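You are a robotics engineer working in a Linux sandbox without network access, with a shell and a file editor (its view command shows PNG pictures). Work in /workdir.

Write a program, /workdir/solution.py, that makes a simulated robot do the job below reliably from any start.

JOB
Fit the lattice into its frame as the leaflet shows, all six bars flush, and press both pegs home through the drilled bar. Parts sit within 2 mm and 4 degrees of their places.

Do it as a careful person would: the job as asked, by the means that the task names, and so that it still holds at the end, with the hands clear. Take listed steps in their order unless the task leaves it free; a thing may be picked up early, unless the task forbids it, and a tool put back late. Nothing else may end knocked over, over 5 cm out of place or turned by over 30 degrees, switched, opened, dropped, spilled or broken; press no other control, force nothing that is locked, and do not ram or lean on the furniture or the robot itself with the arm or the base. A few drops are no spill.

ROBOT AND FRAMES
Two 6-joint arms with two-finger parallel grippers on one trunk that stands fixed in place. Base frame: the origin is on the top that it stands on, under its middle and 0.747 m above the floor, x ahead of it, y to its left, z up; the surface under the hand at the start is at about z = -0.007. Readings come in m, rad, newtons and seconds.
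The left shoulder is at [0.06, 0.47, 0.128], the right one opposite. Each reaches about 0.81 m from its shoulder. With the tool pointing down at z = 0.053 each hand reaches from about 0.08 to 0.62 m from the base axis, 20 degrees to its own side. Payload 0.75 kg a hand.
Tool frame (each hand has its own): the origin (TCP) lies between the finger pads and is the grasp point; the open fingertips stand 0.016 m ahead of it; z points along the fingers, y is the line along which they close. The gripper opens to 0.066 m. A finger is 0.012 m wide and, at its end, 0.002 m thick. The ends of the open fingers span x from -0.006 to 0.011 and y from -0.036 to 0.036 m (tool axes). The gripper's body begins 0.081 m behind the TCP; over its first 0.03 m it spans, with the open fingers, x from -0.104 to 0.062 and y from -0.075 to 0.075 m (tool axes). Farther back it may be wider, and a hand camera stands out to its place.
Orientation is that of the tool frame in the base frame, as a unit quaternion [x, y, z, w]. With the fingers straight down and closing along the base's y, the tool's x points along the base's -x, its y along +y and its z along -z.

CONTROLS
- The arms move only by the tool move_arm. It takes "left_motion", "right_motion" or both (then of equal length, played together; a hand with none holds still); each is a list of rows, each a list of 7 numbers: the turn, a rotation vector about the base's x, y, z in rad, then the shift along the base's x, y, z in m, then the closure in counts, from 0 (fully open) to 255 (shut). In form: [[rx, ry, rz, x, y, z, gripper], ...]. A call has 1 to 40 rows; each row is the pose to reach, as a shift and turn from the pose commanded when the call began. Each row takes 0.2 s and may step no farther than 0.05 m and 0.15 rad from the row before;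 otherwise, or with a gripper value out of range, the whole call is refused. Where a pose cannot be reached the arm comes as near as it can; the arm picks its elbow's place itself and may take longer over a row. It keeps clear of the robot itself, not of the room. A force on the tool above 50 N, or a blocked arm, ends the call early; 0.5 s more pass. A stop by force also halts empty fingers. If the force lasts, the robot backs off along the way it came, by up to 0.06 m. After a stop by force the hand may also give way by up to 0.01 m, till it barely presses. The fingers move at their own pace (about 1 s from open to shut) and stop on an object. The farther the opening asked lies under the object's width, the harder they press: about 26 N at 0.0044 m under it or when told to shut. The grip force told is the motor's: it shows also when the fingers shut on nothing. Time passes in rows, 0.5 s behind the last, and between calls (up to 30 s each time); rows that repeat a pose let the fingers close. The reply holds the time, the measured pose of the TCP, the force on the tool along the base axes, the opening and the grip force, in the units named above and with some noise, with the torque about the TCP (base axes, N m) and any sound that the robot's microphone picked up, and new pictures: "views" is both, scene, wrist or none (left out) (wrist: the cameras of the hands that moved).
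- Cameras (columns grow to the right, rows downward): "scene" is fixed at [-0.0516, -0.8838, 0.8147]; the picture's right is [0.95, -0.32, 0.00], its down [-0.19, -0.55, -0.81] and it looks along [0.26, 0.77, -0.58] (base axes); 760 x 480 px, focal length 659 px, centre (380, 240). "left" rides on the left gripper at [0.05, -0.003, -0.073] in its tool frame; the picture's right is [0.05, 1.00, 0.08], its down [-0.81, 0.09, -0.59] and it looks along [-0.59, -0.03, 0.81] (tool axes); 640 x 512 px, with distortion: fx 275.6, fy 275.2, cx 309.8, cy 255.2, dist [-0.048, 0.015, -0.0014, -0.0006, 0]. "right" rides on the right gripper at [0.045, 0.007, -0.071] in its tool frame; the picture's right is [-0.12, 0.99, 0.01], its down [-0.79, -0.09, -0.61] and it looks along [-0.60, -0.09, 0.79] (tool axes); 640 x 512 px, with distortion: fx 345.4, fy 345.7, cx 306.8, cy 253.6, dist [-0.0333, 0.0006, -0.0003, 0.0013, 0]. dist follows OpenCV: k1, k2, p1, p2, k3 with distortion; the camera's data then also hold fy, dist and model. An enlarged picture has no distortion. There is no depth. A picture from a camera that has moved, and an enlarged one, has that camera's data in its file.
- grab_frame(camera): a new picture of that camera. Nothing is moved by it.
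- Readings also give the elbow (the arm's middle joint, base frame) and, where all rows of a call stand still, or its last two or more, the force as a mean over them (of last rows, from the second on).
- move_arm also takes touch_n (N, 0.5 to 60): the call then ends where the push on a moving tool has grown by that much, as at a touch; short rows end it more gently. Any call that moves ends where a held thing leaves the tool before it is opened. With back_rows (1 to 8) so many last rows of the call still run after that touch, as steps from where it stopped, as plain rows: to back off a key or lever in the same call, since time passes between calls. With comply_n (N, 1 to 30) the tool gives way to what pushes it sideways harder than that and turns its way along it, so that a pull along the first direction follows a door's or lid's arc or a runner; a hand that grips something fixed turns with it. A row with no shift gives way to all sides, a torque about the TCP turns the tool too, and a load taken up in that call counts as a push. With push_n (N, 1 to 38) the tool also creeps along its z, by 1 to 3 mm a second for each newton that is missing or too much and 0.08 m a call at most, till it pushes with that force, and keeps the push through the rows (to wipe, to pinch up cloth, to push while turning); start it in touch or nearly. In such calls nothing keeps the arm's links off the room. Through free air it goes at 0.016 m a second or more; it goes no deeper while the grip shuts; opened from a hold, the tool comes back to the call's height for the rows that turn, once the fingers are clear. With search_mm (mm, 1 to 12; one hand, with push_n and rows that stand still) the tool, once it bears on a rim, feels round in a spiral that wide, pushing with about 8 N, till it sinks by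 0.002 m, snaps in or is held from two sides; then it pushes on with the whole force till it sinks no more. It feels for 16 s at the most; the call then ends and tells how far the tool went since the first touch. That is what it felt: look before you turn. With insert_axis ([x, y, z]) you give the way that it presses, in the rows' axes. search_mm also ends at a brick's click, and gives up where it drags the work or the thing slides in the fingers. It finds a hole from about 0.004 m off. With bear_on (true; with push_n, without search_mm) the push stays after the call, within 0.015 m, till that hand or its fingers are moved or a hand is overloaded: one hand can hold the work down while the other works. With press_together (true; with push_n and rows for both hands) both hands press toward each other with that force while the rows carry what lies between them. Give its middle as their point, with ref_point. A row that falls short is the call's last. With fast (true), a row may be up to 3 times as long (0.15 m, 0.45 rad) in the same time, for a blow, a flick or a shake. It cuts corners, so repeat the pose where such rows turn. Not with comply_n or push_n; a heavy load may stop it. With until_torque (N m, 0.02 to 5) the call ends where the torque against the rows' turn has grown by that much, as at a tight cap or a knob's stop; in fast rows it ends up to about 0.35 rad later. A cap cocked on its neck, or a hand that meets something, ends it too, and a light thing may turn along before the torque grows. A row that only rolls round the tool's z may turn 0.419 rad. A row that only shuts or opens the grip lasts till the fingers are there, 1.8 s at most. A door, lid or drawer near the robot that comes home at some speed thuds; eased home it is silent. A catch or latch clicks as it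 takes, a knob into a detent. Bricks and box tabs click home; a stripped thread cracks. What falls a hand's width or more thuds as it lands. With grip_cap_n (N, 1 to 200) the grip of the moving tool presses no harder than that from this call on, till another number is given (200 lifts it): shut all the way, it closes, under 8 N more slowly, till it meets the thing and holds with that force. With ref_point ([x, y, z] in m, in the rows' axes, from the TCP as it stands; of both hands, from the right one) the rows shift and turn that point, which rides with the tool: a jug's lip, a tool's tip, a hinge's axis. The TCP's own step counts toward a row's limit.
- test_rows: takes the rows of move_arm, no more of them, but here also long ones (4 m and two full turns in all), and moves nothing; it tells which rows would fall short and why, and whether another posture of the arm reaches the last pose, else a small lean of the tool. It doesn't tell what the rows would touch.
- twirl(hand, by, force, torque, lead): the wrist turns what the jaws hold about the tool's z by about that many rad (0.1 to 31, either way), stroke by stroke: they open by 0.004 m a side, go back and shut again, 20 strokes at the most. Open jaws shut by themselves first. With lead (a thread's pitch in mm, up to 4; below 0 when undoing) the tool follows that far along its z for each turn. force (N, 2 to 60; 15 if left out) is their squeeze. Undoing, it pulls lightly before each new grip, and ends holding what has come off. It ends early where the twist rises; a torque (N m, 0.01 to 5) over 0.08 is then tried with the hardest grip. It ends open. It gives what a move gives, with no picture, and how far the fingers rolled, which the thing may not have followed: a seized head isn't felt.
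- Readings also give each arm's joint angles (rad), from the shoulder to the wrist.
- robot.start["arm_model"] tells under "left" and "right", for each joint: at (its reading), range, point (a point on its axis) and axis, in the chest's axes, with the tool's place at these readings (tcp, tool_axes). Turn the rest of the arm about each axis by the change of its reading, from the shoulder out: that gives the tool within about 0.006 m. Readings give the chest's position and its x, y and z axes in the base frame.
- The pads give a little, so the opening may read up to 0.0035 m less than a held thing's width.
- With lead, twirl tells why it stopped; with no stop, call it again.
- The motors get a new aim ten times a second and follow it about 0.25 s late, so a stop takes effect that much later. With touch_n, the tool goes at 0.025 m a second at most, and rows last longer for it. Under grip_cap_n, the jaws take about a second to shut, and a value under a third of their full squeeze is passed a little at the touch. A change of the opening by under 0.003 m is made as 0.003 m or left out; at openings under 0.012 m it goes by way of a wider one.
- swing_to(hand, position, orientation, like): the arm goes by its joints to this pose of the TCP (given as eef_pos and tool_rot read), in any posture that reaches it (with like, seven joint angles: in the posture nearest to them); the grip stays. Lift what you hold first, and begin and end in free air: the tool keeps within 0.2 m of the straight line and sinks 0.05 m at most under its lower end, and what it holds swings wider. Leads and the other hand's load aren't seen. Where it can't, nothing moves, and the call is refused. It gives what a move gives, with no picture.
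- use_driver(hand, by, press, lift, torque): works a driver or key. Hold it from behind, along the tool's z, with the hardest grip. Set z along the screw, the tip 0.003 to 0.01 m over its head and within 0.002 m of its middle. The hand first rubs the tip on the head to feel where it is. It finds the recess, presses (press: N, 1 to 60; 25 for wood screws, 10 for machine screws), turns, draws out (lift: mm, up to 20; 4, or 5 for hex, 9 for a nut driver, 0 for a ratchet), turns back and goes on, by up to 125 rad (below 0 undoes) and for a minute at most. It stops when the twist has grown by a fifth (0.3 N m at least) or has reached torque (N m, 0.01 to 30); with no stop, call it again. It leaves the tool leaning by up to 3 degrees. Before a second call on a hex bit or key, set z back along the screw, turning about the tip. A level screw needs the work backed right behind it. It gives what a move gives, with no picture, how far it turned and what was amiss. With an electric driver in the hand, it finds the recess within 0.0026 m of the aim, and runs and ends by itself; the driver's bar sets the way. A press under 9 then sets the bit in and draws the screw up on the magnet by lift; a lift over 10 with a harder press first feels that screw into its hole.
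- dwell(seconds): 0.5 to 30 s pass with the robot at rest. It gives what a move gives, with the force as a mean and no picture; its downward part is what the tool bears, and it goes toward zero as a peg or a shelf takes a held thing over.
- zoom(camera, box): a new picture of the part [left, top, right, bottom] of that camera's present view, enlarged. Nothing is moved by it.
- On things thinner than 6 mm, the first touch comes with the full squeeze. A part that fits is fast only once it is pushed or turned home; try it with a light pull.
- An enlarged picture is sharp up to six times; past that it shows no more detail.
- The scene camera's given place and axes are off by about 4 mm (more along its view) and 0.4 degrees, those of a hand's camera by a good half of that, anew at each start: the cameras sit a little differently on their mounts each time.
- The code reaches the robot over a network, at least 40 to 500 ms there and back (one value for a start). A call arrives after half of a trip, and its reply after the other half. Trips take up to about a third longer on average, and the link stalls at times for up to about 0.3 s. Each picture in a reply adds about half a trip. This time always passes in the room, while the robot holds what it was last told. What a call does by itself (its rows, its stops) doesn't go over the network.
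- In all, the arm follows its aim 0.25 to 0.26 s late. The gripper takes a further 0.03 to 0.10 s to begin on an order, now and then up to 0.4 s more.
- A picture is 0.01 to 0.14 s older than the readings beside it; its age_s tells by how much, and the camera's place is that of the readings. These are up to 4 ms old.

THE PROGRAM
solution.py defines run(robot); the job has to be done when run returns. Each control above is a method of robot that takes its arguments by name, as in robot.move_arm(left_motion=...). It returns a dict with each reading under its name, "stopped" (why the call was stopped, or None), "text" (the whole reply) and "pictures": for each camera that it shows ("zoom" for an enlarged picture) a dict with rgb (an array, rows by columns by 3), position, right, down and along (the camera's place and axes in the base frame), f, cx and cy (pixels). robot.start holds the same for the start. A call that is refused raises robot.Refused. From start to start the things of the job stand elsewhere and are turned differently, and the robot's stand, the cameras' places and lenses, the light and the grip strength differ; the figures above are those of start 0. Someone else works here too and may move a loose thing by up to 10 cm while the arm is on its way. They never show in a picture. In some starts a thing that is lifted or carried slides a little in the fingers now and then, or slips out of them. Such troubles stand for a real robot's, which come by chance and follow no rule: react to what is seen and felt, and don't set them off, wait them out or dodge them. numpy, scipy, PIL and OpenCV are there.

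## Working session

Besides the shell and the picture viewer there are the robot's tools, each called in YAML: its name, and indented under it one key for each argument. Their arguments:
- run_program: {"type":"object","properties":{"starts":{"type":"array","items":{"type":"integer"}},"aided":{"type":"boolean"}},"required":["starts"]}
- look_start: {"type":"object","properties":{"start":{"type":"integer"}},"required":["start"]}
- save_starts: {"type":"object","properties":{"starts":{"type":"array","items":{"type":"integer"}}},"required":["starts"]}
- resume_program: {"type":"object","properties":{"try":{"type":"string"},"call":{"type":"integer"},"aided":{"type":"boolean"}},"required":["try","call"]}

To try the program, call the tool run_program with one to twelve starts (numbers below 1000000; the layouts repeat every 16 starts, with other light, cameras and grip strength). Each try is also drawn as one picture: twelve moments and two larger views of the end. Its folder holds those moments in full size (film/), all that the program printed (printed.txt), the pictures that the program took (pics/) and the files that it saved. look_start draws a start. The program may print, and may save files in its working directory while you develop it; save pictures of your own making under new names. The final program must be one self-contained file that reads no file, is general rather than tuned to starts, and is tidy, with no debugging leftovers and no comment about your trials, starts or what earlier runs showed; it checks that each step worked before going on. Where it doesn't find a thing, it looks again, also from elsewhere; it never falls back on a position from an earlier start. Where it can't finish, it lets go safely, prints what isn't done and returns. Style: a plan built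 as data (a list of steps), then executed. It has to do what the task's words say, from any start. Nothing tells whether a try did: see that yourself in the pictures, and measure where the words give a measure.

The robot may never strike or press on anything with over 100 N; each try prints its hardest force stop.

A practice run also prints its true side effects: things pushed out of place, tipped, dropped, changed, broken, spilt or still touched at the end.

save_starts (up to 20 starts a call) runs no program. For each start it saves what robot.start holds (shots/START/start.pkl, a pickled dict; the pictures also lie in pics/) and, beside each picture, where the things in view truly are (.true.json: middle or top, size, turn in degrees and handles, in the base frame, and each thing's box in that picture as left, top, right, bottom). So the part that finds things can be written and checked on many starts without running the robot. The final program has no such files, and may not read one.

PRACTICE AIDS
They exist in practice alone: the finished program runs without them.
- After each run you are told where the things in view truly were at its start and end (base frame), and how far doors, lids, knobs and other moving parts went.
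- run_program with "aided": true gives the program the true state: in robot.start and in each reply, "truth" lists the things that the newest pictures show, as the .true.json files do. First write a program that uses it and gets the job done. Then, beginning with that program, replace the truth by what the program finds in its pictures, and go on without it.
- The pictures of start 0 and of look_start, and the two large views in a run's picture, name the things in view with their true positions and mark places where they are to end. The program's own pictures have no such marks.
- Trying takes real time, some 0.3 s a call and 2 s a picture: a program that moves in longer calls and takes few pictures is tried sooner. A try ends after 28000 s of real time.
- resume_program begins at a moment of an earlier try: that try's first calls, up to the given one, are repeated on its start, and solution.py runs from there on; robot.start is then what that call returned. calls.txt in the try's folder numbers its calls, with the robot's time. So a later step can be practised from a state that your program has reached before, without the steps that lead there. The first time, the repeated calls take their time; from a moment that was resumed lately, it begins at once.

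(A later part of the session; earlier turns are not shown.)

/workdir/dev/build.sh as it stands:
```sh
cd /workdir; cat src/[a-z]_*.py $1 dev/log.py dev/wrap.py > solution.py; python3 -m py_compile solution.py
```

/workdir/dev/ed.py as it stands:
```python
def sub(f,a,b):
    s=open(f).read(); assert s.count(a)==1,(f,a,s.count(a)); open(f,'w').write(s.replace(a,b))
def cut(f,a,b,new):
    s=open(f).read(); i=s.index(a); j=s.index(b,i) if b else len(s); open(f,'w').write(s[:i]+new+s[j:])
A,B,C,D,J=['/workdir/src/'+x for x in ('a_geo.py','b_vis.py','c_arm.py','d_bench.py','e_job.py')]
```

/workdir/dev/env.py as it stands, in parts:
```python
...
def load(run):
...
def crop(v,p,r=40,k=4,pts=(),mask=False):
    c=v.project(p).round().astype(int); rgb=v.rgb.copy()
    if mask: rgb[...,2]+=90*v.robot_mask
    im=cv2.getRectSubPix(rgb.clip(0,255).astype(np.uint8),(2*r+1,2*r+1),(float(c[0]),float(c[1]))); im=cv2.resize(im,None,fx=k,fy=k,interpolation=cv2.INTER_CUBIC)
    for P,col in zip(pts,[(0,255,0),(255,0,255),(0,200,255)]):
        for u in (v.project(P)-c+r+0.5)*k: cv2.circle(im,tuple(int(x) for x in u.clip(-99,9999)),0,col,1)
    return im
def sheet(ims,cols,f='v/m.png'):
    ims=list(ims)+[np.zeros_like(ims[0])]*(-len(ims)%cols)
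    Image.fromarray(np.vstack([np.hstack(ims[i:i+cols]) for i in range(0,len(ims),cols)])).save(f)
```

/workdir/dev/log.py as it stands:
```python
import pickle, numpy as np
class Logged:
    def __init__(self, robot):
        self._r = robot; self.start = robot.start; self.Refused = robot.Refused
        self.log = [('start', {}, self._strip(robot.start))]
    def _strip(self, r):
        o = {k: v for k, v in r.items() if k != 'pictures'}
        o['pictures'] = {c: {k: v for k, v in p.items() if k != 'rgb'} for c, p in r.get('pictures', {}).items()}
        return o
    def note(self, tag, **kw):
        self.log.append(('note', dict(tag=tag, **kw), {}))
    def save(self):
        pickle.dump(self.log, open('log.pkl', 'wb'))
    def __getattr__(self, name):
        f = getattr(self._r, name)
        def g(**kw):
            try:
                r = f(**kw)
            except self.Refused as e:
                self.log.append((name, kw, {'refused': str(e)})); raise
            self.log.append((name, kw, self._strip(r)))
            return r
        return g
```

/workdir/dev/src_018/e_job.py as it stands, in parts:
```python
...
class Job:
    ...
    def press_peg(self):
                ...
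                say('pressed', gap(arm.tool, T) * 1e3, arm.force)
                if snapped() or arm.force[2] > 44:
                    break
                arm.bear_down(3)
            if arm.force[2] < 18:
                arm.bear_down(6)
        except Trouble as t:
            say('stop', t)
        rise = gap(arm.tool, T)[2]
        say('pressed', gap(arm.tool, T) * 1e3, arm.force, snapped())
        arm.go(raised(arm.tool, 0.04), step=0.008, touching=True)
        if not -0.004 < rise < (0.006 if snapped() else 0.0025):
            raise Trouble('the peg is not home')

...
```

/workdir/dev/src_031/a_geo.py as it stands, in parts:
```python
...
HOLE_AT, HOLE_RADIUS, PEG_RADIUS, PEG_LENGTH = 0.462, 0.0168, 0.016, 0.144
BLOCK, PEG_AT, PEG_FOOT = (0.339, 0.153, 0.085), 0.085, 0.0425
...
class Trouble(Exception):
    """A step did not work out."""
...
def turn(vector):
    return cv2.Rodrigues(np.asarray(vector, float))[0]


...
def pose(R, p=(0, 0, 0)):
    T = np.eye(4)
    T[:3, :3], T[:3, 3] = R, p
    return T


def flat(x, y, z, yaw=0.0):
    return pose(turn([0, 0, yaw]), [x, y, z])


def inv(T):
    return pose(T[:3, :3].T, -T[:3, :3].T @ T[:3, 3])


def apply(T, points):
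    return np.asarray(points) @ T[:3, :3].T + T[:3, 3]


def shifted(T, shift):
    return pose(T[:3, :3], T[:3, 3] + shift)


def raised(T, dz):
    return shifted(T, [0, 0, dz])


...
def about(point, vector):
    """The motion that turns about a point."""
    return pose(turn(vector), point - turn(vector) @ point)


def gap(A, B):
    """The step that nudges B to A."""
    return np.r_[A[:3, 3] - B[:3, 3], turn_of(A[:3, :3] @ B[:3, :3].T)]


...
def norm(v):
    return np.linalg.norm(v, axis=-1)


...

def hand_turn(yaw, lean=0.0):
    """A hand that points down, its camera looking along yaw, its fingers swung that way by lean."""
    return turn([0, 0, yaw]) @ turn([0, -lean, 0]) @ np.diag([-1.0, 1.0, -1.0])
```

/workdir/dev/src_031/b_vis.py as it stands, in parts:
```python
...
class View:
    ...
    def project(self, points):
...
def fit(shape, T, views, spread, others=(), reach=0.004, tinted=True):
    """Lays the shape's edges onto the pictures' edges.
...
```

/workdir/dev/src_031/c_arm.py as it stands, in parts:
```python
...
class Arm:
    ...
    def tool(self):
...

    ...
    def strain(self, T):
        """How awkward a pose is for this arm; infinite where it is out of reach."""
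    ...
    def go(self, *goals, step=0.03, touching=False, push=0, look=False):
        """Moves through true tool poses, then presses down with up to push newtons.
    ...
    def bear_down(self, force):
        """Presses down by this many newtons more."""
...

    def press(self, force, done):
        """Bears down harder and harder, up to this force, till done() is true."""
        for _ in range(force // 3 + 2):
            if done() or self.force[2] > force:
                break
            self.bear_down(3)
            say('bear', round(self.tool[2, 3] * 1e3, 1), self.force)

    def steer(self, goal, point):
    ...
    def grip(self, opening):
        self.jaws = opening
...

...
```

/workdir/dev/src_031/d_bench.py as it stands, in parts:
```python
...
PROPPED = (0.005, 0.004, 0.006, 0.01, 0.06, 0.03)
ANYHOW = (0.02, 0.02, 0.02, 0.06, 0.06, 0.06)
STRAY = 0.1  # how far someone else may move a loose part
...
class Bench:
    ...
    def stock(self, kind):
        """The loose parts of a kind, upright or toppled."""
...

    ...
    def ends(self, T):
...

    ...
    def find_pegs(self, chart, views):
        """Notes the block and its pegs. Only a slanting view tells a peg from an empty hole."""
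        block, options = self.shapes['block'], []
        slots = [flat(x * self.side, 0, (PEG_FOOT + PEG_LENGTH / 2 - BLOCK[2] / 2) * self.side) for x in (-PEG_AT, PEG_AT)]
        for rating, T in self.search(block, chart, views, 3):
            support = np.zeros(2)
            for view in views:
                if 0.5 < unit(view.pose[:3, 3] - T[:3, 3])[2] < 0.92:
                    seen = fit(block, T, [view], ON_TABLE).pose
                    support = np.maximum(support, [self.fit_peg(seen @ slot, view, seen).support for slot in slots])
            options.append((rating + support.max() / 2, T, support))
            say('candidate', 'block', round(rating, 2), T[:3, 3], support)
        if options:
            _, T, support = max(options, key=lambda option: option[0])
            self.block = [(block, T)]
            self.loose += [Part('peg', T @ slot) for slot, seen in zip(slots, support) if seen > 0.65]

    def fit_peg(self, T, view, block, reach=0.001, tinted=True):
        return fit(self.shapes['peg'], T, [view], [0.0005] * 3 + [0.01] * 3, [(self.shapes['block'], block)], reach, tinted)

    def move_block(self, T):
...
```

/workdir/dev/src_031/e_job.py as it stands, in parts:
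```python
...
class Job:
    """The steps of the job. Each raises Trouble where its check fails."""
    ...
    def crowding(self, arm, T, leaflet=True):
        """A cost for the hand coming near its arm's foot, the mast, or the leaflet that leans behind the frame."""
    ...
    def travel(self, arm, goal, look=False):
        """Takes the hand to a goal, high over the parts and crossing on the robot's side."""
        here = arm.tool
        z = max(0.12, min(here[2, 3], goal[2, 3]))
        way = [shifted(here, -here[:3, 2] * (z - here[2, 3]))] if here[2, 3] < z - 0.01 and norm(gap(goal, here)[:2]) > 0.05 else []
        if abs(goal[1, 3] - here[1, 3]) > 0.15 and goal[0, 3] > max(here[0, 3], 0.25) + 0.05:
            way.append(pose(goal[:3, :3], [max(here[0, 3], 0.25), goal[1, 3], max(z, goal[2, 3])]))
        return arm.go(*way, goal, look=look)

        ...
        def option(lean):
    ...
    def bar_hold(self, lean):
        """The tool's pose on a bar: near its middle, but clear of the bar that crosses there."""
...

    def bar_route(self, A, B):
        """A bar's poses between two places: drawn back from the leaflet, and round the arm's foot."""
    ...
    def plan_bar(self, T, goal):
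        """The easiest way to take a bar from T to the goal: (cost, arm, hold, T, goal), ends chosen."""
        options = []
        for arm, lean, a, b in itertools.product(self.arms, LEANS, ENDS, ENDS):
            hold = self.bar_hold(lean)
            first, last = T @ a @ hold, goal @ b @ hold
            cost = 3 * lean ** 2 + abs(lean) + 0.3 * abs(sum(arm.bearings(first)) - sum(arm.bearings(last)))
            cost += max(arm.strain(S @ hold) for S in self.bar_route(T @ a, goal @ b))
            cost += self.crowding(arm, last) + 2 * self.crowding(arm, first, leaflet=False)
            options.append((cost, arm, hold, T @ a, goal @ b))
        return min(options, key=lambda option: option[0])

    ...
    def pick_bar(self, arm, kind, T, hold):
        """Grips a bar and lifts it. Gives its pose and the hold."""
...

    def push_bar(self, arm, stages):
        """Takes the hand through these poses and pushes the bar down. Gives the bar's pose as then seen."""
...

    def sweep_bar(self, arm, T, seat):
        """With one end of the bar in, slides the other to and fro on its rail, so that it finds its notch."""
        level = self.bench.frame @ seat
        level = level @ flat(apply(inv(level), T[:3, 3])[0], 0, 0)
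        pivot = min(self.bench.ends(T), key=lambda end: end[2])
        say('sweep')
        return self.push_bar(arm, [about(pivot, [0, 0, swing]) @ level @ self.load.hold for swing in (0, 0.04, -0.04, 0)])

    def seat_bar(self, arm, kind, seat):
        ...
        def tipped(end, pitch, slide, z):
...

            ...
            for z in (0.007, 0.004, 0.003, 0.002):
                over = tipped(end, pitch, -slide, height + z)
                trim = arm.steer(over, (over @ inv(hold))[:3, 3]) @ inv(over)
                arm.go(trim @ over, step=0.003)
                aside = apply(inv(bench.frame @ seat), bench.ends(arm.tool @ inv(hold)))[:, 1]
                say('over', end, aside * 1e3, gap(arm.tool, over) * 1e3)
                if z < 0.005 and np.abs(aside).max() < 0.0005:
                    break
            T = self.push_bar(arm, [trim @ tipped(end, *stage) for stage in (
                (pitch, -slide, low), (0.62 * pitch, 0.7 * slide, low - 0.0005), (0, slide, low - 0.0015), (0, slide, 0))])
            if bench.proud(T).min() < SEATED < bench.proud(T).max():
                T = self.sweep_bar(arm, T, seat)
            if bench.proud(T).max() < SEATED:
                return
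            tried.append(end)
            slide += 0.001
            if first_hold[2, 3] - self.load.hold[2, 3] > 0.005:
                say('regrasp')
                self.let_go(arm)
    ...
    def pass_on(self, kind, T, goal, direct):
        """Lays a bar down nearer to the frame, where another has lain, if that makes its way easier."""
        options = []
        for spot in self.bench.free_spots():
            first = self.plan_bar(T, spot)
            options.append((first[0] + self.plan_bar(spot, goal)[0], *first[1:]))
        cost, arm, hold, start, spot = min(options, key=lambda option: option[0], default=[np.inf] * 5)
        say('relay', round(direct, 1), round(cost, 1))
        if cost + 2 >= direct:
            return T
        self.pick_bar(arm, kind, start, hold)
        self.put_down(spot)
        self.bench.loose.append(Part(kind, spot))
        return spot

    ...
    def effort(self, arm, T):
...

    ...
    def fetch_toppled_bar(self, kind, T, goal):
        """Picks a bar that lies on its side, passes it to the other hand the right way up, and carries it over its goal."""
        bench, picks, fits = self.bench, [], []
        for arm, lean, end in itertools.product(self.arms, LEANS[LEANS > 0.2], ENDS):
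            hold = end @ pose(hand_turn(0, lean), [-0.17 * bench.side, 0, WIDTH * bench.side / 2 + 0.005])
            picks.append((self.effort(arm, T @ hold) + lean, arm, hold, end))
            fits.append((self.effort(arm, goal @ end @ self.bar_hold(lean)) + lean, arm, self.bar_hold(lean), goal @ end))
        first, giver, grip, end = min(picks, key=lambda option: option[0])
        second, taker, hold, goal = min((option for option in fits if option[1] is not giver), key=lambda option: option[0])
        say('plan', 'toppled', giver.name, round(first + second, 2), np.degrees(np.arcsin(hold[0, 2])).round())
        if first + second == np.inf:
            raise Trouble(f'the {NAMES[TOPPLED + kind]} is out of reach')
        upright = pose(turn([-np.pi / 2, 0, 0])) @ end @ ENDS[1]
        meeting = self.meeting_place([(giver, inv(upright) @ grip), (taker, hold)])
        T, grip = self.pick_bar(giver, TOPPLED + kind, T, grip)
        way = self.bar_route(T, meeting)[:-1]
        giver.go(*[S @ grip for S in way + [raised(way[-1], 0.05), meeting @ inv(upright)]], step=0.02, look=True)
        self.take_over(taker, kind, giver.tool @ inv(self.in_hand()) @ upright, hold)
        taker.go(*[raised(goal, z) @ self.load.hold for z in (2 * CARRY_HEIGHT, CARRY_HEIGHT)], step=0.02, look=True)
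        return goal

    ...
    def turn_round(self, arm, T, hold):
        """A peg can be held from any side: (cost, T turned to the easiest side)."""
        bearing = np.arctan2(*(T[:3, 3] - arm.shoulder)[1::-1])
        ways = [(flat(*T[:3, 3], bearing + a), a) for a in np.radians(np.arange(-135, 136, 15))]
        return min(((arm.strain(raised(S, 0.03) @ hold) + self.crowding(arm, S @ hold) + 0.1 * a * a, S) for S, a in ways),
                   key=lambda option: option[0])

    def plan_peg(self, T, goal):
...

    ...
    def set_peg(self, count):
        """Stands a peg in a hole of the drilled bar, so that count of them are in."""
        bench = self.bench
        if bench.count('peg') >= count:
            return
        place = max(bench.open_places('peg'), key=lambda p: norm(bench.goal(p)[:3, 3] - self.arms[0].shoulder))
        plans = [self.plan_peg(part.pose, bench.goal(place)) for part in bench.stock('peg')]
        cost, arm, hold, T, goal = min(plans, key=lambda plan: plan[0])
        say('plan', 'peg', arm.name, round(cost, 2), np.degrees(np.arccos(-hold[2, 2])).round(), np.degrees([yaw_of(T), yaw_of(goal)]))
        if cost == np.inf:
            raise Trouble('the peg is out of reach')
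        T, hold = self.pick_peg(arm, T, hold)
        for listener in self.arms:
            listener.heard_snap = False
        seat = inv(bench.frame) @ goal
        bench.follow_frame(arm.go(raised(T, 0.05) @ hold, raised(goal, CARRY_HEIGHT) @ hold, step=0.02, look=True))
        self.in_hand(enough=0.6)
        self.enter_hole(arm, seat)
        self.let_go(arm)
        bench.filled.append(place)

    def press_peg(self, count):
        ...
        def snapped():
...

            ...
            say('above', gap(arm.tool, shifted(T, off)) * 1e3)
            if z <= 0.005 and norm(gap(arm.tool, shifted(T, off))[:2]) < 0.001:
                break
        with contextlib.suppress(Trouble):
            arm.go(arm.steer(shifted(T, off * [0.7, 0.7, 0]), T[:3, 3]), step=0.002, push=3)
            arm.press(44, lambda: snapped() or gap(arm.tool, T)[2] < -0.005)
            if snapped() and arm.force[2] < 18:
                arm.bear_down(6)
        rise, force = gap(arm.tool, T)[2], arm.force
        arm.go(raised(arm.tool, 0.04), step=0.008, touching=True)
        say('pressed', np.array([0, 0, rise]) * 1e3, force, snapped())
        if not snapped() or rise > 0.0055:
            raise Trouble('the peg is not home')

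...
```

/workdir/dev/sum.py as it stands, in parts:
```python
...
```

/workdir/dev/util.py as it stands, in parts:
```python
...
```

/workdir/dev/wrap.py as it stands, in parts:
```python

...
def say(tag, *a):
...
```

```bash
cd /workdir && PYTHONPATH=dev python3 - <<'E'
from ed import *
sub(D,'''        slots = [flat(x * self.side, 0, (PEG_FOOT + PEG_LENGTH / 2 - BLOCK[2] / 2) * self.side) for x in (-PEG_AT, PEG_AT)]
''','''        z = PEG_FOOT + PEG_LENGTH / 2 - BLOCK[2] / 2
        slots = [flat(x * self.side, 0, z * self.side) for x in (-PEG_AT, PEG_AT)]
''')
sub(D,'''        return fit(self.shapes['peg'], T, [view], [0.0005] * 3 + [0.01] * 3, [(self.shapes['block'], block)], reach, tinted)
''','''        return fit(self.shapes['peg'], T, [view], IN_BLOCK, [(self.shapes['block'], block)], reach, tinted)
''')
sub(D,'''ANYHOW = ''','''IN_BLOCK = (0.0005, 0.0005, 0.0005, 0.01, 0.01, 0.01)
ANYHOW = ''')
sub(J,'''        way = [shifted(here, -here[:3, 2] * (z - here[2, 3]))] if here[2, 3] < z - 0.01 and norm(gap(goal, here)[:2]) > 0.05 else []
''','''        if here[2, 3] < z - 0.01 and norm(gap(goal, here)[:2]) > 0.05:
            way.append(shifted(here, -here[:3, 2] * (z - here[2, 3])))
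''')
sub(J,'''        here = arm.tool
        z = max(0.12''','''        here, way = arm.tool, []
        z = max(0.12''')
sub(J,'''        return self.push_bar(arm, [about(pivot, [0, 0, swing]) @ level @ self.load.hold for swing in (0, 0.04, -0.04, 0)])
''','''        swings = [about(pivot, [0, 0, angle]) for angle in (0, 0.04, -0.04, 0)]
        return self.push_bar(arm, [swing @ level @ self.load.hold for swing in swings])
''')
sub(J,'''            T = self.push_bar(arm, [trim @ tipped(end, *stage) for stage in (
                (pitch, -slide, low), (0.62 * pitch, 0.7 * slide, low - 0.0005), (0, slide, low - 0.0015), (0, slide, 0))])
''','''            stages = [(pitch, -slide, low), (0.62 * pitch, 0.7 * slide, low - 0.0005),
                      (0, slide, low - 0.0015), (0, slide, 0)]
            T = self.push_bar(arm, [trim @ tipped(end, *stage) for stage in stages])
''')
sub(J,'''        options = []
        for x, y, yaw, roll in itertools.product((0.21, 0.25, 0.29), (-0.06, 0, 0.06), (55, 90, 125), (-55, -35, 35, 55)):
            T = flat(x, y, 0.15, grips[0][0].sign * np.radians(yaw)) @ pose(turn([np.radians(roll), 0, 0]))
''','''        options, yaws, rolls = [], np.radians([55, 90, 125]), np.radians([-55, -35, 35, 55])
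        for x, y, yaw, roll in itertools.product((0.21, 0.25, 0.29), (-0.06, 0, 0.06), yaws, rolls):
            T = flat(x, y, 0.15, grips[0][0].sign * yaw) @ pose(turn([roll, 0, 0]))
''')
sub(J,'''"""Picks a bar that lies on its side, passes it to the other hand the right way up, and carries it over its goal."""''','''"""Like fetch_bar, for a bar that lies on its side: it is passed to the other hand the right way up."""''')
sub(J,'''            fits.append((self.effort(arm, goal @ end @ self.bar_hold(lean)) + lean, arm, self.bar_hold(lean), goal @ end))
''','''            hold = self.bar_hold(lean)
            fits.append((self.effort(arm, goal @ end @ hold) + lean, arm, hold, goal @ end))
''')
sub(A,'''def hand_turn(''','''def cheapest(options):
    """Of tuples that begin with a cost, the one that costs least."""
    return min(options, key=lambda option: option[0])


def hand_turn(''')
sub(J,'min((option for option in fits if option[1] is not giver), key=lambda option: option[0])','cheapest(option for option in fits if option[1] is not giver)')
sub(J,'''        return min(((arm.strain(raised(S, 0.03) @ hold) + self.crowding(arm, S @ hold) + 0.1 * a * a, S) for S, a in ways),
                   key=lambda option: option[0])''','''        return cheapest((arm.strain(raised(S, 0.03) @ hold) + self.crowding(arm, S @ hold) + 0.1 * a * a, S)
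                        for S, a in ways)''')
sub(J,'''        cost, arm, hold, start, spot = min(options, key=lambda option: option[0], default=[np.inf] * 5)
''','''        cost, arm, hold, start, spot = cheapest(options or [[np.inf] * 5])
''')
sub(J,'''        plans = [self.plan_peg(part.pose, bench.goal(place)) for part in bench.stock('peg')]
        cost, arm, hold, T, goal = min(plans, key=lambda plan: plan[0])
''','''        cost, arm, hold, T, goal = cheapest(self.plan_peg(part.pose, bench.goal(place)) for part in bench.stock('peg'))
''')
import re
s=open(J).read(); s,n=re.subn(r'min\((\w+), key=lambda option: option\[0\]\)',r'cheapest(\1)',s); open(J,'w').write(s); print(n)
sub(J,'rise, force = gap(arm.tool, T)[2], arm.force','rise = gap(arm.tool, T)[2]')
sub(J,'''        arm.go(raised(arm.tool, 0.04), step=0.008, touching=True)
        say('pressed', np.array([0, 0, rise]) * 1e3, force, snapped())
''','''        say('pressed', np.array([0, 0, rise]) * 1e3, arm.force, snapped())
        arm.go(raised(arm.tool, 0.04), step=0.008, touching=True)
''')
sub(C,'''        """Bears down harder and harder, up to this force, till done() is true."""
        for _ in range(force // 3 + 2):
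            if done() or self.force[2] > force:
                break
            self.bear_down(3)
            say('bear', round(self.tool[2, 3] * 1e3, 1), self.force)
''','''        """Bears down harder and harder, up to this force, till done() is true or the arm stops."""
        with contextlib.suppress(Trouble):
            for _ in range(force // 3 + 2):
                if done() or self.force[2] > force:
                    break
                self.bear_down(3)
                say('bear', round(self.tool[2, 3] * 1e3, 1), self.force)
''')
E
cat > dev/drop.py <<'E'

# practice only: lets one bar go on its way, to exercise the recovery
_fetch = Job.fetch_bar
def _dropping(self, kind, T, goal):
    if not hasattr(self, 'rng'):
        self.rng = np.random.default_rng(int(abs(self.arms[0].bias[0]) * 1e8)); self.which = self.rng.integers(6); self.nth = -1
    self.nth += 1
    if self.nth != self.which:
        return _fetch(self, kind, T, goal)
    cost, arm, hold, T, goal = self.plan_bar(T, goal)
    if cost > 5:
        cost, arm, hold, T, goal = self.plan_bar(self.pass_on(kind, T, goal, cost), goal)
    T, hold = self.pick_bar(arm, kind, T, hold)
    way = [S @ hold for S in self.bar_route(T, goal)]
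    line = arm.line(way[-2], way[-1], 0.01)
    over = [i for i, S in enumerate(line) if (np.abs(apply(inv(self.bench.frame), np.linspace(*self.bench.ends(S @ inv(hold)), 20))[:, :2]).max(1) < self.bench.side / 2).any()]
    i = over[int(self.rng.random() ** 2 * len(over))]
    arm.go(*way[:-1], line[i], step=0.02)
    arm.grip(0.03)
    raise Trouble('TEST DROP %s %d/%d' % (kind, i, len(line)))
Job.fetch_bar = _dropping
E
python3 dev/final.py; sh dev/build.sh dev/drop.py
```

```text
5
1476 lines; long: []
```

run_program:
  starts: [0,1,2,3,4,5,7,9]
  aided: true

```text
start 0: the program ran to its end; ended at 422 s after 120 calls; force stops 0; side effects: none; picture: runs/032_start0/film.png
truly, at the start (base frame, m): lattice frame middle [0.301, 0.055, 0.004], turned -91.0 degrees; pale lattice bar middle [0.205, 0.239, 0.004], turned 23.0 degrees; pale lattice bar middle [0.256, -0.146, 0.004], turned 175.0 degrees; pale lattice bar middle [0.269, -0.096, 0.004], turned -1.0 degrees; brown lattice bar middle [0.307, 0.315, 0.004], turned 4.0 degrees; drilled lattice bar middle [0.189, -0.224, 0.004], turned 2.0 degrees; brown lattice bar middle [0.282, 0.52, 0.004], turned -24.0 degrees; dark peg middle [0.195, 0.376, 0.018], turned 122.0 degrees; dark peg middle [0.232, 0.367, 0.018], turned -95.0 degrees; peg block middle [0.213, 0.372, 0.002], turned -14.0 degrees; lattice leaflet middle [0.542, 0.03, 0.124], turned -87.0 degrees; brass spacer middle [0.317, -0.294, 0.005], turned -135.0 degrees; brass spacer middle [0.195, -0.323, 0.005], turned -114.0 degrees; red wedge middle [0.283, 0.737, 0.022], turned -111.0 degrees
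truly, at the end (base frame, m): lattice frame middle [0.299, 0.056, 0.004], turned -92.0 degrees; pale lattice bar middle [0.301, 0.107, 0.004], turned -2.0 degrees; pale lattice bar middle [0.282, -0.052, 0.026], turned 176.0 degrees; pale lattice bar middle [0.3, 0.056, 0.004], turned -2.0 degrees; brown lattice bar middle [0.307, 0.315, 0.004], turned 4.0 degrees; drilled lattice bar middle [0.189, -0.224, 0.004], turned 2.0 degrees; brown lattice bar middle [0.282, 0.52, 0.004], turned -24.0 degrees; dark peg middle [0.195, 0.376, 0.018], turned 122.0 degrees; dark peg middle [0.232, 0.367, 0.018], turned -95.0 degrees; peg block middle [0.213, 0.372, 0.002], turned -14.0 degrees; brass spacer middle [0.195, -0.323, 0.005], turned -114.0 degrees; brass spacer middle [0.317, -0.294, 0.005], turned -135.0 degrees; guide bar middle [0.412, -0.486, 0.0], turned -104.0 degrees; short rail blank middle [0.186, -0.601, 0.003], turned -124.0 degrees; drill jig leaflet middle [0.575, -0.534, 0.124], turned -90.0 degrees; red wedge middle [0.283, 0.737, 0.022], turned -111.0 degrees
Trying to fit the third pale bar: TEST DROP pale 9/16
Trying to fit the third pale bar: no loose pale bar is seen
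Trying to fit the third pale bar: no loose pale bar is seen
Trying to fit the third pale bar: no loose pale bar is seen
Trying to fit the third pale bar: no loose pale bar is seen
Not done: fit the third pale bar; fit the first brown bar; fit the second brown bar; fit the drilled bar; set the first peg; press the first peg home; set the second peg; press the second peg home; check that all bars are flush

start 1: the program ran to its end; ended at 638 s after 235 calls; force stops 0; side effects: none; picture: runs/032_start1/film.png
truly, at the start (base frame, m): lattice frame middle [0.248, 0.004, 0.002], turned -95.0 degrees; pale lattice bar middle [0.29, 0.164, 0.002], turned 1.0 degrees; pale lattice bar middle [0.284, 0.236, 0.002], turned 10.0 degrees; pale lattice bar middle [0.214, -0.246, 0.002], turned -171.0 degrees; brown lattice bar middle [0.234, -0.19, 0.002], turned 7.0 degrees; drilled lattice bar middle [0.441, 0.405, 0.002], turned -171.0 degrees; brown lattice bar middle [0.288, -0.322, 0.002], turned -11.0 degrees; dark peg middle [0.384, 0.331, 0.018], turned 115.0 degrees; dark peg middle [0.424, 0.34, 0.018], turned -25.0 degrees; lattice leaflet middle [0.571, -0.005, 0.128], turned -91.0 degrees; peg block middle [0.404, 0.336, 0.0], turned 13.0 degrees; brass spacer middle [0.356, -0.392, 0.002], turned -143.0 degrees; brass spacer middle [0.239, -0.385, 0.002], turned -35.0 degrees
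truly, at the end (base frame, m): lattice frame middle [0.247, 0.0, 0.002], turned -96.0 degrees; pale lattice bar middle [0.253, 0.055, 0.002], turned -6.0 degrees; pale lattice bar middle [0.241, -0.056, 0.002], turned 174.0 degrees; pale lattice bar middle [0.247, 0.0, 0.002], turned 174.0 degrees; brown lattice bar middle [0.192, 0.005, 0.002], turned 84.0 degrees; drilled lattice bar middle [0.247, 0.0, 0.002], turned 84.0 degrees; brown lattice bar middle [0.303, -0.006, 0.002], turned 84.0 degrees; dark peg middle [0.259, 0.112, 0.01], turned 78.0 degrees; dark peg middle [0.235, -0.113, 0.01], turned -62.0 degrees; brass spacer middle [0.239, -0.385, 0.002], turned -35.0 degrees; brass spacer middle [0.356, -0.392, 0.002], turned -143.0 degrees; short rail blank middle [0.206, -0.618, 0.002], turned -117.0 degrees; peg block middle [0.404, 0.336, 0.0], turned 13.0 degrees; red wedge middle [0.305, 0.661, 0.019], turned -135.0 degrees; guide bar middle [0.409, -0.618, -0.002], turned -99.0 degrees; dowel block middle [0.091, 0.675, 0.001], turned 25.0 degrees
Trying to fit the first pale bar: the left arm stopped: stopped in row 6 (left hand): the held thing left the tool; the commanded pose is now the measured one
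Trying to fit the second brown bar: TEST DROP brown 31/48
All steps are done.

start 2: the program ran to its end; ended at 450 s after 128 calls; force stops 0; side effects: none; picture: runs/032_start2/film.png
truly, at the start (base frame, m): lattice frame middle [0.251, 0.013, 0.008], turned -72.0 degrees; pale lattice bar middle [0.22, 0.18, 0.008], turned 18.0 degrees; pale lattice bar middle [0.412, -0.248, 0.008], turned -175.0 degrees; pale lattice bar middle [0.31, -0.179, 0.008], turned 9.0 degrees; brown lattice bar middle [0.203, 0.233, 0.008], turned 22.0 degrees; drilled lattice bar middle [0.301, -0.131, 0.008], turned 14.0 degrees; brown lattice bar middle [0.065, 0.272, 0.008], turned -176.0 degrees; dark peg middle [0.206, 0.359, 0.024], turned -152.0 degrees; dark peg middle [0.246, 0.363, 0.024], turned -109.0 degrees; lattice leaflet middle [0.552, 0.051, 0.136], turned -77.0 degrees; peg block middle [0.226, 0.361, 0.006], turned 6.0 degrees; brass spacer middle [0.297, -0.304, 0.007], turned -90.0 degrees; red wedge middle [0.116, 0.617, 0.023], turned -73.0 degrees; brass spacer middle [0.389, -0.32, 0.007], turned -124.0 degrees
truly, at the end (base frame, m): lattice frame middle [0.251, 0.015, 0.008], turned -73.0 degrees; pale lattice bar middle [0.235, 0.067, 0.008], turned 17.0 degrees; pale lattice bar middle [0.251, 0.015, 0.008], turned -162.0 degrees; pale lattice bar middle [0.251, -0.063, 0.021], turned 10.0 degrees; brown lattice bar middle [0.203, 0.233, 0.008], turned 22.0 degrees; drilled lattice bar middle [0.301, -0.131, 0.008], turned 14.0 degrees; brown lattice bar middle [0.065, 0.272, 0.008], turned -176.0 degrees; peg block middle [0.226, 0.361, 0.006], turned 6.0 degrees; brass spacer middle [0.297, -0.304, 0.007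], turned -90.0 degrees; short rail blank middle [0.263, -0.595, 0.008], turned -95.0 degrees; brass spacer middle [0.389, -0.32, 0.007], turned -124.0 degrees; red wedge middle [0.116, 0.617, 0.023], turned -73.0 degrees; guide bar middle [0.476, -0.517, 0.004], turned -78.0 degrees; drill jig leaflet middle [0.677, -0.487, 0.136], turned -76.0 degrees; bush block middle [0.455, -0.774, 0.006], turned 14.0 degrees
Trying to fit the second pale bar: TEST DROP pale 12/21
Trying to fit the third pale bar: no loose pale bar is seen
Trying to fit the third pale bar: no loose pale bar is seen
Trying to fit the third pale bar: no loose pale bar is seen
Trying to fit the third pale bar: no loose pale bar is seen
Trying to fit the third pale bar: no loose pale bar is seen
Not done: fit the third pale bar; fit the first brown bar; fit the second brown bar; fit the drilled bar; set the first peg; press the first peg home; set the second peg; press the second peg home; check that all bars are flush

start 3: the program ran to its end; ended at 536 s after 169 calls; force stops 0; side effects: none; picture: runs/032_start3/film.png
truly, at the start (base frame, m): lattice frame middle [0.317, -0.006, 0.007], turned -77.0 degrees; pale lattice bar middle [0.28, -0.187, 0.007], turned -166.0 degrees; pale lattice bar middle [0.418, -0.249, 0.007], turned 13.0 degrees; pale lattice bar middle [0.298, 0.222, 0.007], turned -164.0 degrees; brown lattice bar middle [0.291, 0.157, 0.007], turned -162.0 degrees; drilled lattice bar middle [0.154, 0.241, 0.007], turned -174.0 degrees; brown lattice bar middle [0.46, -0.197, 0.007], turned 10.0 degrees; dark peg middle [0.298, 0.322, 0.023], turned 45.0 degrees; dark peg middle [0.337, 0.338, 0.023], turned 135.0 degrees; brass spacer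 middle [0.379, -0.327, 0.006], turned -83.0 degrees; brass spacer middle [0.445, -0.322, 0.006], turned -108.0 degrees; peg block middle [0.317, 0.33, 0.005], turned 22.0 degrees; lattice leaflet middle [0.585, 0.108, 0.133], turned -79.0 degrees
truly, at the end (base frame, m): lattice frame middle [0.316, -0.003, 0.007], turned -76.0 degrees; pale lattice bar middle [0.316, -0.003, 0.007], turned -166.0 degrees; pale lattice bar middle [0.33, -0.058, 0.007], turned 14.0 degrees; pale lattice bar middle [0.302, 0.052, 0.007], turned -166.0 degrees; brown lattice bar middle [0.371, 0.011, 0.007], turned 104.0 degrees; drilled lattice bar middle [0.242, 0.111, 0.029], turned 143.0 degrees; brown lattice bar middle [0.261, -0.017, 0.007], turned 104.0 degrees; peg block middle [0.317, 0.33, 0.005], turned 22.0 degrees; brass spacer middle [0.379, -0.327, 0.006], turned -83.0 degrees; short rail blank middle [0.283, -0.619, 0.007], turned -88.0 degrees; red wedge middle [0.219, 0.654, 0.022], turned -87.0 degrees; brass spacer middle [0.445, -0.322, 0.006], turned -108.0 degrees; dowel block middle [0.017, 0.62, 0.006], turned 8.0 degrees; guide bar middle [0.582, -0.586, 0.003], turned -73.0 degrees
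Trying to fit the drilled bar: TEST DROP drilled 21/42
Trying to fit the drilled bar: no loose drilled bar is seen
Trying to fit the drilled bar: no loose drilled bar is seen
Trying to fit the drilled bar: no loose drilled bar is seen
Trying to fit the drilled bar: no loose drilled bar is seen
Not done: fit the drilled bar; set the first peg; press the first peg home; set the second peg; press the second peg home; check that all bars are flush

start 4: the program ran to its end; ended at 616 s after 243 calls; force stops 0; side effects: none; picture: runs/032_start4/film.png
truly, at the start (base frame, m): lattice frame middle [0.21, 0.007, 0.003], turned 98.0 degrees; pale lattice bar middle [0.281, -0.143, 0.003], turned -172.0 degrees; pale lattice bar middle [0.339, -0.278, 0.003], turned -155.0 degrees; pale lattice bar middle [0.195, 0.191, 0.003], turned 7.0 degrees; brown lattice bar middle [0.342, 0.328, 0.003], turned -170.0 degrees; drilled lattice bar middle [0.234, 0.231, 0.003], turned -170.0 degrees; brown lattice bar middle [0.311, -0.204, 0.003], turned 16.0 degrees; dark peg middle [0.1, 0.305, 0.018], turned -60.0 degrees; dark peg middle [0.139, 0.307, 0.018], turned -72.0 degrees; lattice leaflet middle [0.495, 0.089, 0.122], turned -80.0 degrees; brass spacer middle [0.373, -0.333, 0.003], turned -86.0 degrees; peg block middle [0.12, 0.306, 0.002], turned 2.0 degrees; brass spacer middle [0.26, -0.388, 0.003], turned -108.0 degrees
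truly, at the end (base frame, m): lattice frame middle [0.212, 0.011, 0.003], turned 97.0 degrees; pale lattice bar middle [0.212, 0.011, 0.003], turned -173.0 degrees; pale lattice bar middle [0.218, -0.041, 0.003], turned -173.0 degrees; pale lattice bar middle [0.205, 0.063, 0.003], turned 7.0 degrees; brown lattice bar middle [0.159, 0.004, 0.003], turned 97.0 degrees; drilled lattice bar middle [0.212, 0.011, 0.003], turned 97.0 degrees; brown lattice bar middle [0.264, 0.018, 0.003], turned 97.0 degrees; dark peg middle [0.198, 0.117, 0.011], turned -53.0 degrees; dark peg middle [0.225, -0.095, 0.011], turned -85.0 degrees; brass spacer middle [0.26, -0.388, 0.003], turned -108.0 degrees; short rail blank middle [0.218, -0.564, 0.004], turned -105.0 degrees; brass spacer middle [0.373, -0.333, 0.003], turned -86.0 degrees; peg block middle [0.122, 0.307, 0.002], turned 2.0 degrees; red wedge middle [0.153, 0.634, 0.02], turned -104.0 degrees; guide bar middle [0.508, -0.529, 0.0], turned -84.0 degrees; drill jig leaflet middle [0.637, -0.512, 0.122], turned -80.0 degrees
Trying to fit the second pale bar: the pale bar is not where it was
Trying to fit the first brown bar: TEST DROP brown 27/46
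All steps are done.

start 5: the program ran to its end; ended at 540 s after 174 calls; force stops 0; side effects: none; picture: runs/032_start5/film.png
truly, at the start (base frame, m): lattice frame middle [0.325, -0.03, 0.009], turned -16.0 degrees; pale lattice bar middle [0.319, -0.359, 0.009], turned 177.0 degrees; pale lattice bar middle [0.33, 0.357, 0.009], turned -164.0 degrees; pale lattice bar middle [0.331, 0.179, 0.009], turned -6.0 degrees; brown lattice bar middle [0.338, -0.237, 0.009], turned -13.0 degrees; drilled lattice bar middle [0.273, -0.286, 0.009], turned 1.0 degrees; brown lattice bar middle [0.359, 0.137, 0.009], turned -5.0 degrees; dark peg middle [0.277, 0.271, 0.025], turned 60.0 degrees; dark peg middle [0.316, 0.277, 0.025], turned -94.0 degrees; peg block middle [0.297, 0.274, 0.008], turned 10.0 degrees; lattice leaflet middle [0.607, -0.022, 0.121], turned -97.0 degrees
truly, at the end (base frame, m): lattice frame middle [0.324, -0.03, 0.009], turned -15.0 degrees; pale lattice bar middle [0.376, -0.044, 0.009], turned -105.0 degrees; pale lattice bar middle [0.272, -0.016, 0.009], turned 75.0 degrees; pale lattice bar middle [0.324, -0.03, 0.009], turned -105.0 degrees; brown lattice bar middle [0.31, -0.082, 0.009], turned -15.0 degrees; drilled lattice bar middle [0.306, -0.085, 0.032], turned -12.0 degrees; brown lattice bar middle [0.338, 0.022, 0.009], turned -15.0 degrees; dark peg middle [0.277, 0.271, 0.025], turned 60.0 degrees; dark peg middle [0.316, 0.277, 0.025], turned -94.0 degrees; brass spacer middle [0.194, -0.404, 0.008], turned -113.0 degrees; brass spacer middle [0.36, -0.438, 0.008], turned -51.0 degrees; red wedge middle [0.289, 0.597, 0.027], turned -76.0 degrees; peg block middle [0.297, 0.274,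 0.008], turned 10.0 degrees; dowel block middle [0.161, 0.625, 0.008], turned 21.0 degrees; short rail blank middle [0.172, -0.65, 0.009], turned -93.0 degrees; guide bar middle [0.376, -0.667, 0.006], turned -96.0 degrees
Trying to fit the drilled bar: TEST DROP drilled 21/28
Trying to fit the drilled bar: no loose drilled bar is seen
Trying to fit the drilled bar: no loose drilled bar is seen
Trying to fit the drilled bar: no loose drilled bar is seen
Trying to fit the drilled bar: no loose drilled bar is seen
Not done: fit the drilled bar; set the first peg; press the first peg home; set the second peg; press the second peg home; check that all bars are flush

start 7: the program ran to its end; ended at 744 s after 259 calls; force stops 0; side effects: none; picture: runs/032_start7/film.png
truly, at the start (base frame, m): lattice frame middle [0.317, 0.042, 0.007], turned -82.0 degrees; pale lattice bar middle [0.356, 0.414, 0.007], turned 22.0 degrees; pale lattice bar middle [0.301, 0.257, 0.007], turned 6.0 degrees; pale lattice bar middle [0.295, -0.219, 0.007], turned -176.0 degrees; brown lattice bar middle [0.32, -0.118, 0.007], turned 5.0 degrees; drilled lattice bar middle [0.346, -0.176, 0.007], turned -3.0 degrees; brown lattice bar middle [0.297, 0.219, 0.007], turned -177.0 degrees; dark peg middle [0.145, 0.344, 0.024], turned -48.0 degrees; dark peg middle [0.187, 0.341, 0.024], turned 171.0 degrees; guide bar middle [0.507, -0.47, 0.003], turned -86.0 degrees; brass spacer middle [0.375, -0.306, 0.006], turned -113.0 degrees; short rail blank middle [0.262, -0.575, 0.006], turned -51.0 degrees; drill jig leaflet middle [0.668, -0.511, 0.132], turned -83.0 degrees; peg block middle [0.166, 0.343, 0.006], turned -4.0 degrees; bush block middle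 [0.412, -0.768, 0.005], turned 7.0 degrees
truly, at the end (base frame, m): lattice frame middle [0.317, 0.043, 0.007], turned -82.0 degrees; pale lattice bar middle [0.309, 0.1, 0.007], turned 8.0 degrees; pale lattice bar middle [0.317, 0.043, 0.007], turned 8.0 degrees; pale lattice bar middle [0.325, -0.013, 0.007], turned -172.0 degrees; brown lattice bar middle [0.261, 0.035, 0.007], turned 98.0 degrees; drilled lattice bar middle [0.317, 0.044, 0.007], turned 98.0 degrees; brown lattice bar middle [0.373, 0.051, 0.007], turned 98.0 degrees; dark peg middle [0.3, 0.157, 0.015], turned -40.0 degrees; dark peg middle [0.333, -0.07, 0.015], turned 160.0 degrees; brass spacer middle [0.285, -0.376, 0.006], turned -67.0 degrees; short rail blank middle [0.262, -0.575, 0.006], turned -51.0 degrees; peg block middle [0.164, 0.344, 0.006], turned -5.0 degrees; brass spacer middle [0.375, -0.306, 0.006], turned -113.0 degrees; trial dowel middle [0.135, 0.656, 0.025], turned -82.0 degrees; guide bar middle [0.507, -0.47, 0.003], turned -86.0 degrees; trial dowel middle [0.13, 0.695, 0.025], turned -82.0 degrees
Trying to fit the third pale bar: TEST DROP pale 16/21
Trying to fit the third pale bar: no loose pale bar is seen
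Trying to fit the third pale bar: no loose pale bar is seen
Trying to fit the third pale bar: no loose pale bar is seen
All steps are done.

start 9: the program ran to its end; ended at 585 s after 213 calls; force stops 0; side effects: none; picture: runs/032_start9/film.png
truly, at the start (base frame, m): lattice frame middle [0.301, 0.058, 0.005], turned -76.0 degrees; pale lattice bar middle [0.281, 0.204, 0.005], turned 10.0 degrees; pale lattice bar middle [0.372, -0.266, 0.005], turned -166.0 degrees; pale lattice bar middle [0.246, 0.307, 0.005], turned 7.0 degrees; brown lattice bar middle [0.257, -0.132, 0.005], turned 22.0 degrees; drilled lattice bar middle [0.326, 0.27, 0.005], turned -163.0 degrees; brown lattice bar middle [0.319, -0.189, 0.005], turned -162.0 degrees; dark peg middle [0.336, 0.433, 0.02], turned 35.0 degrees; dark peg middle [0.371, 0.45, 0.02], turned 148.0 degrees; lattice leaflet middle [0.554, 0.067, 0.124], turned -74.0 degrees; brass spacer middle [0.3, -0.386, 0.005], turned -48.0 degrees; brass spacer middle [0.434, -0.349, 0.005], turned -40.0 degrees; peg block middle [0.353, 0.442, 0.003], turned 26.0 degrees
truly, at the end (base frame, m): lattice frame middle [0.298, 0.056, 0.005], turned -76.0 degrees; pale lattice bar middle [0.299, 0.056, 0.005], turned 14.0 degrees; pale lattice bar middle [0.311, 0.005, 0.005], turned -166.0 degrees; pale lattice bar middle [0.286, 0.107, 0.005], turned 14.0 degrees; brown lattice bar middle [0.35, 0.069, 0.005], turned 104.0 degrees; drilled lattice bar middle [0.298, 0.056, 0.005], turned 104.0 degrees; brown lattice bar middle [0.247, 0.044, 0.005], turned -76.0 degrees; dark peg middle [0.323, -0.047, 0.012], turned -19.0 degrees; dark peg middle [0.273, 0.16, 0.012], turned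 171.0 degrees; brass spacer middle [0.3, -0.386, 0.005], turned -48.0 degrees; peg block middle [0.354, 0.442, 0.003], turned 25.0 degrees; short rail blank middle [0.29, -0.546, 0.005], turned -73.0 degrees; brass spacer middle [0.434, -0.349, 0.005], turned -40.0 degrees; guide bar middle [0.532, -0.495, 0.001], turned -89.0 degrees; bush block middle [0.468, -0.75, 0.004], turned 12.0 degrees
Trying to fit the second brown bar: TEST DROP brown 28/43
All steps are done.
```

```bash
cd /workdir && python3 dev/sum.py 032; cat > dev/t25.py <<'E'
from env import *
ims=[]
for s in (0,2,3,5,7,1,4,9):
    run=f'runs/032_start{s}'; job,V=load(run)
    k=0
    for n,kw,o in job.log[1:]:
        k+=n!='note'
        if n=='note' and kw['tag']=='TROUBLE' and 'TEST' in kw['args'][0]: k0=k
    W=[v for v in V if v.call>k0][:10]
    v=min(W,key=lambda v:norm(v.project(job.FT[:3,3])-[320,170]))
    ims.append(crop(v,job.FT[:3,3],160,1.5))
sheet(ims,4)
E
python3 dev/t25.py
```

```text
0: paL0+ paR16+ [63 TEST DROP pale 9/16] [79 no loose pale bar is seen] [92 no loose pale bar is seen] [105 no loose pale bar is seen] [118 no loose pale bar is seen] NOT
1: paL0 [28 SLIP row 6] toL16+ paL0+ paR0+ brR0+ [126 TEST DROP brown 31/48] brR0+ drL0+ peL18+ prR0(True@0) peL10+ prL0(True@0) DONE
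2: paL0+ [46 TEST DROP pale 12/21] paR0+ [74 no loose pale bar is seen] [87 no loose pale bar is seen] [100 no loose pale bar is seen] [113 no loose pale bar is seen] [126 no loose pale bar is seen] NOT
3: paL0+ paR0+ paR0+ brL8- brR0+ [113 TEST DROP drilled 21/42] [128 no loose drilled bar is seen] [141 no loose drilled bar is seen] [154 no loose drilled bar is seen] [167 no loose drilled bar is seen] NOT
4: paL0+ paR0 [39 the pale bar is not where it was] paR0+ paR0-+ [98 TEST DROP brown 27/46] toL16+ brR0+ drL0+ peL18+ prR0(True@0) peL10+ prL0(True@0) DONE
5: paL0+ paL8+ paR0+ brL0+ brR0+ [117 TEST DROP drilled 21/28] [133 no loose drilled bar is seen] [146 no loose drilled bar is seen] [159 no loose drilled bar is seen] [172 no loose drilled bar is seen] NOT
7: paL0+ paL0+ [63 TEST DROP pale 16/21] [79 no loose pale bar is seen] [92 no loose pale bar is seen] [105 no loose pale bar is seen] paR0+ brL0+ brR0+ drR8-+ peL18+ prR0(True@0) peL2+ prL0(True@0) DONE
9: paL0+ paL0+ paR0+ brR23+ [95 TEST DROP brown 28/43] brR0+ drL0+ peL18+ prR0(True@0) peL10+ prL0(True@0) DONE
```

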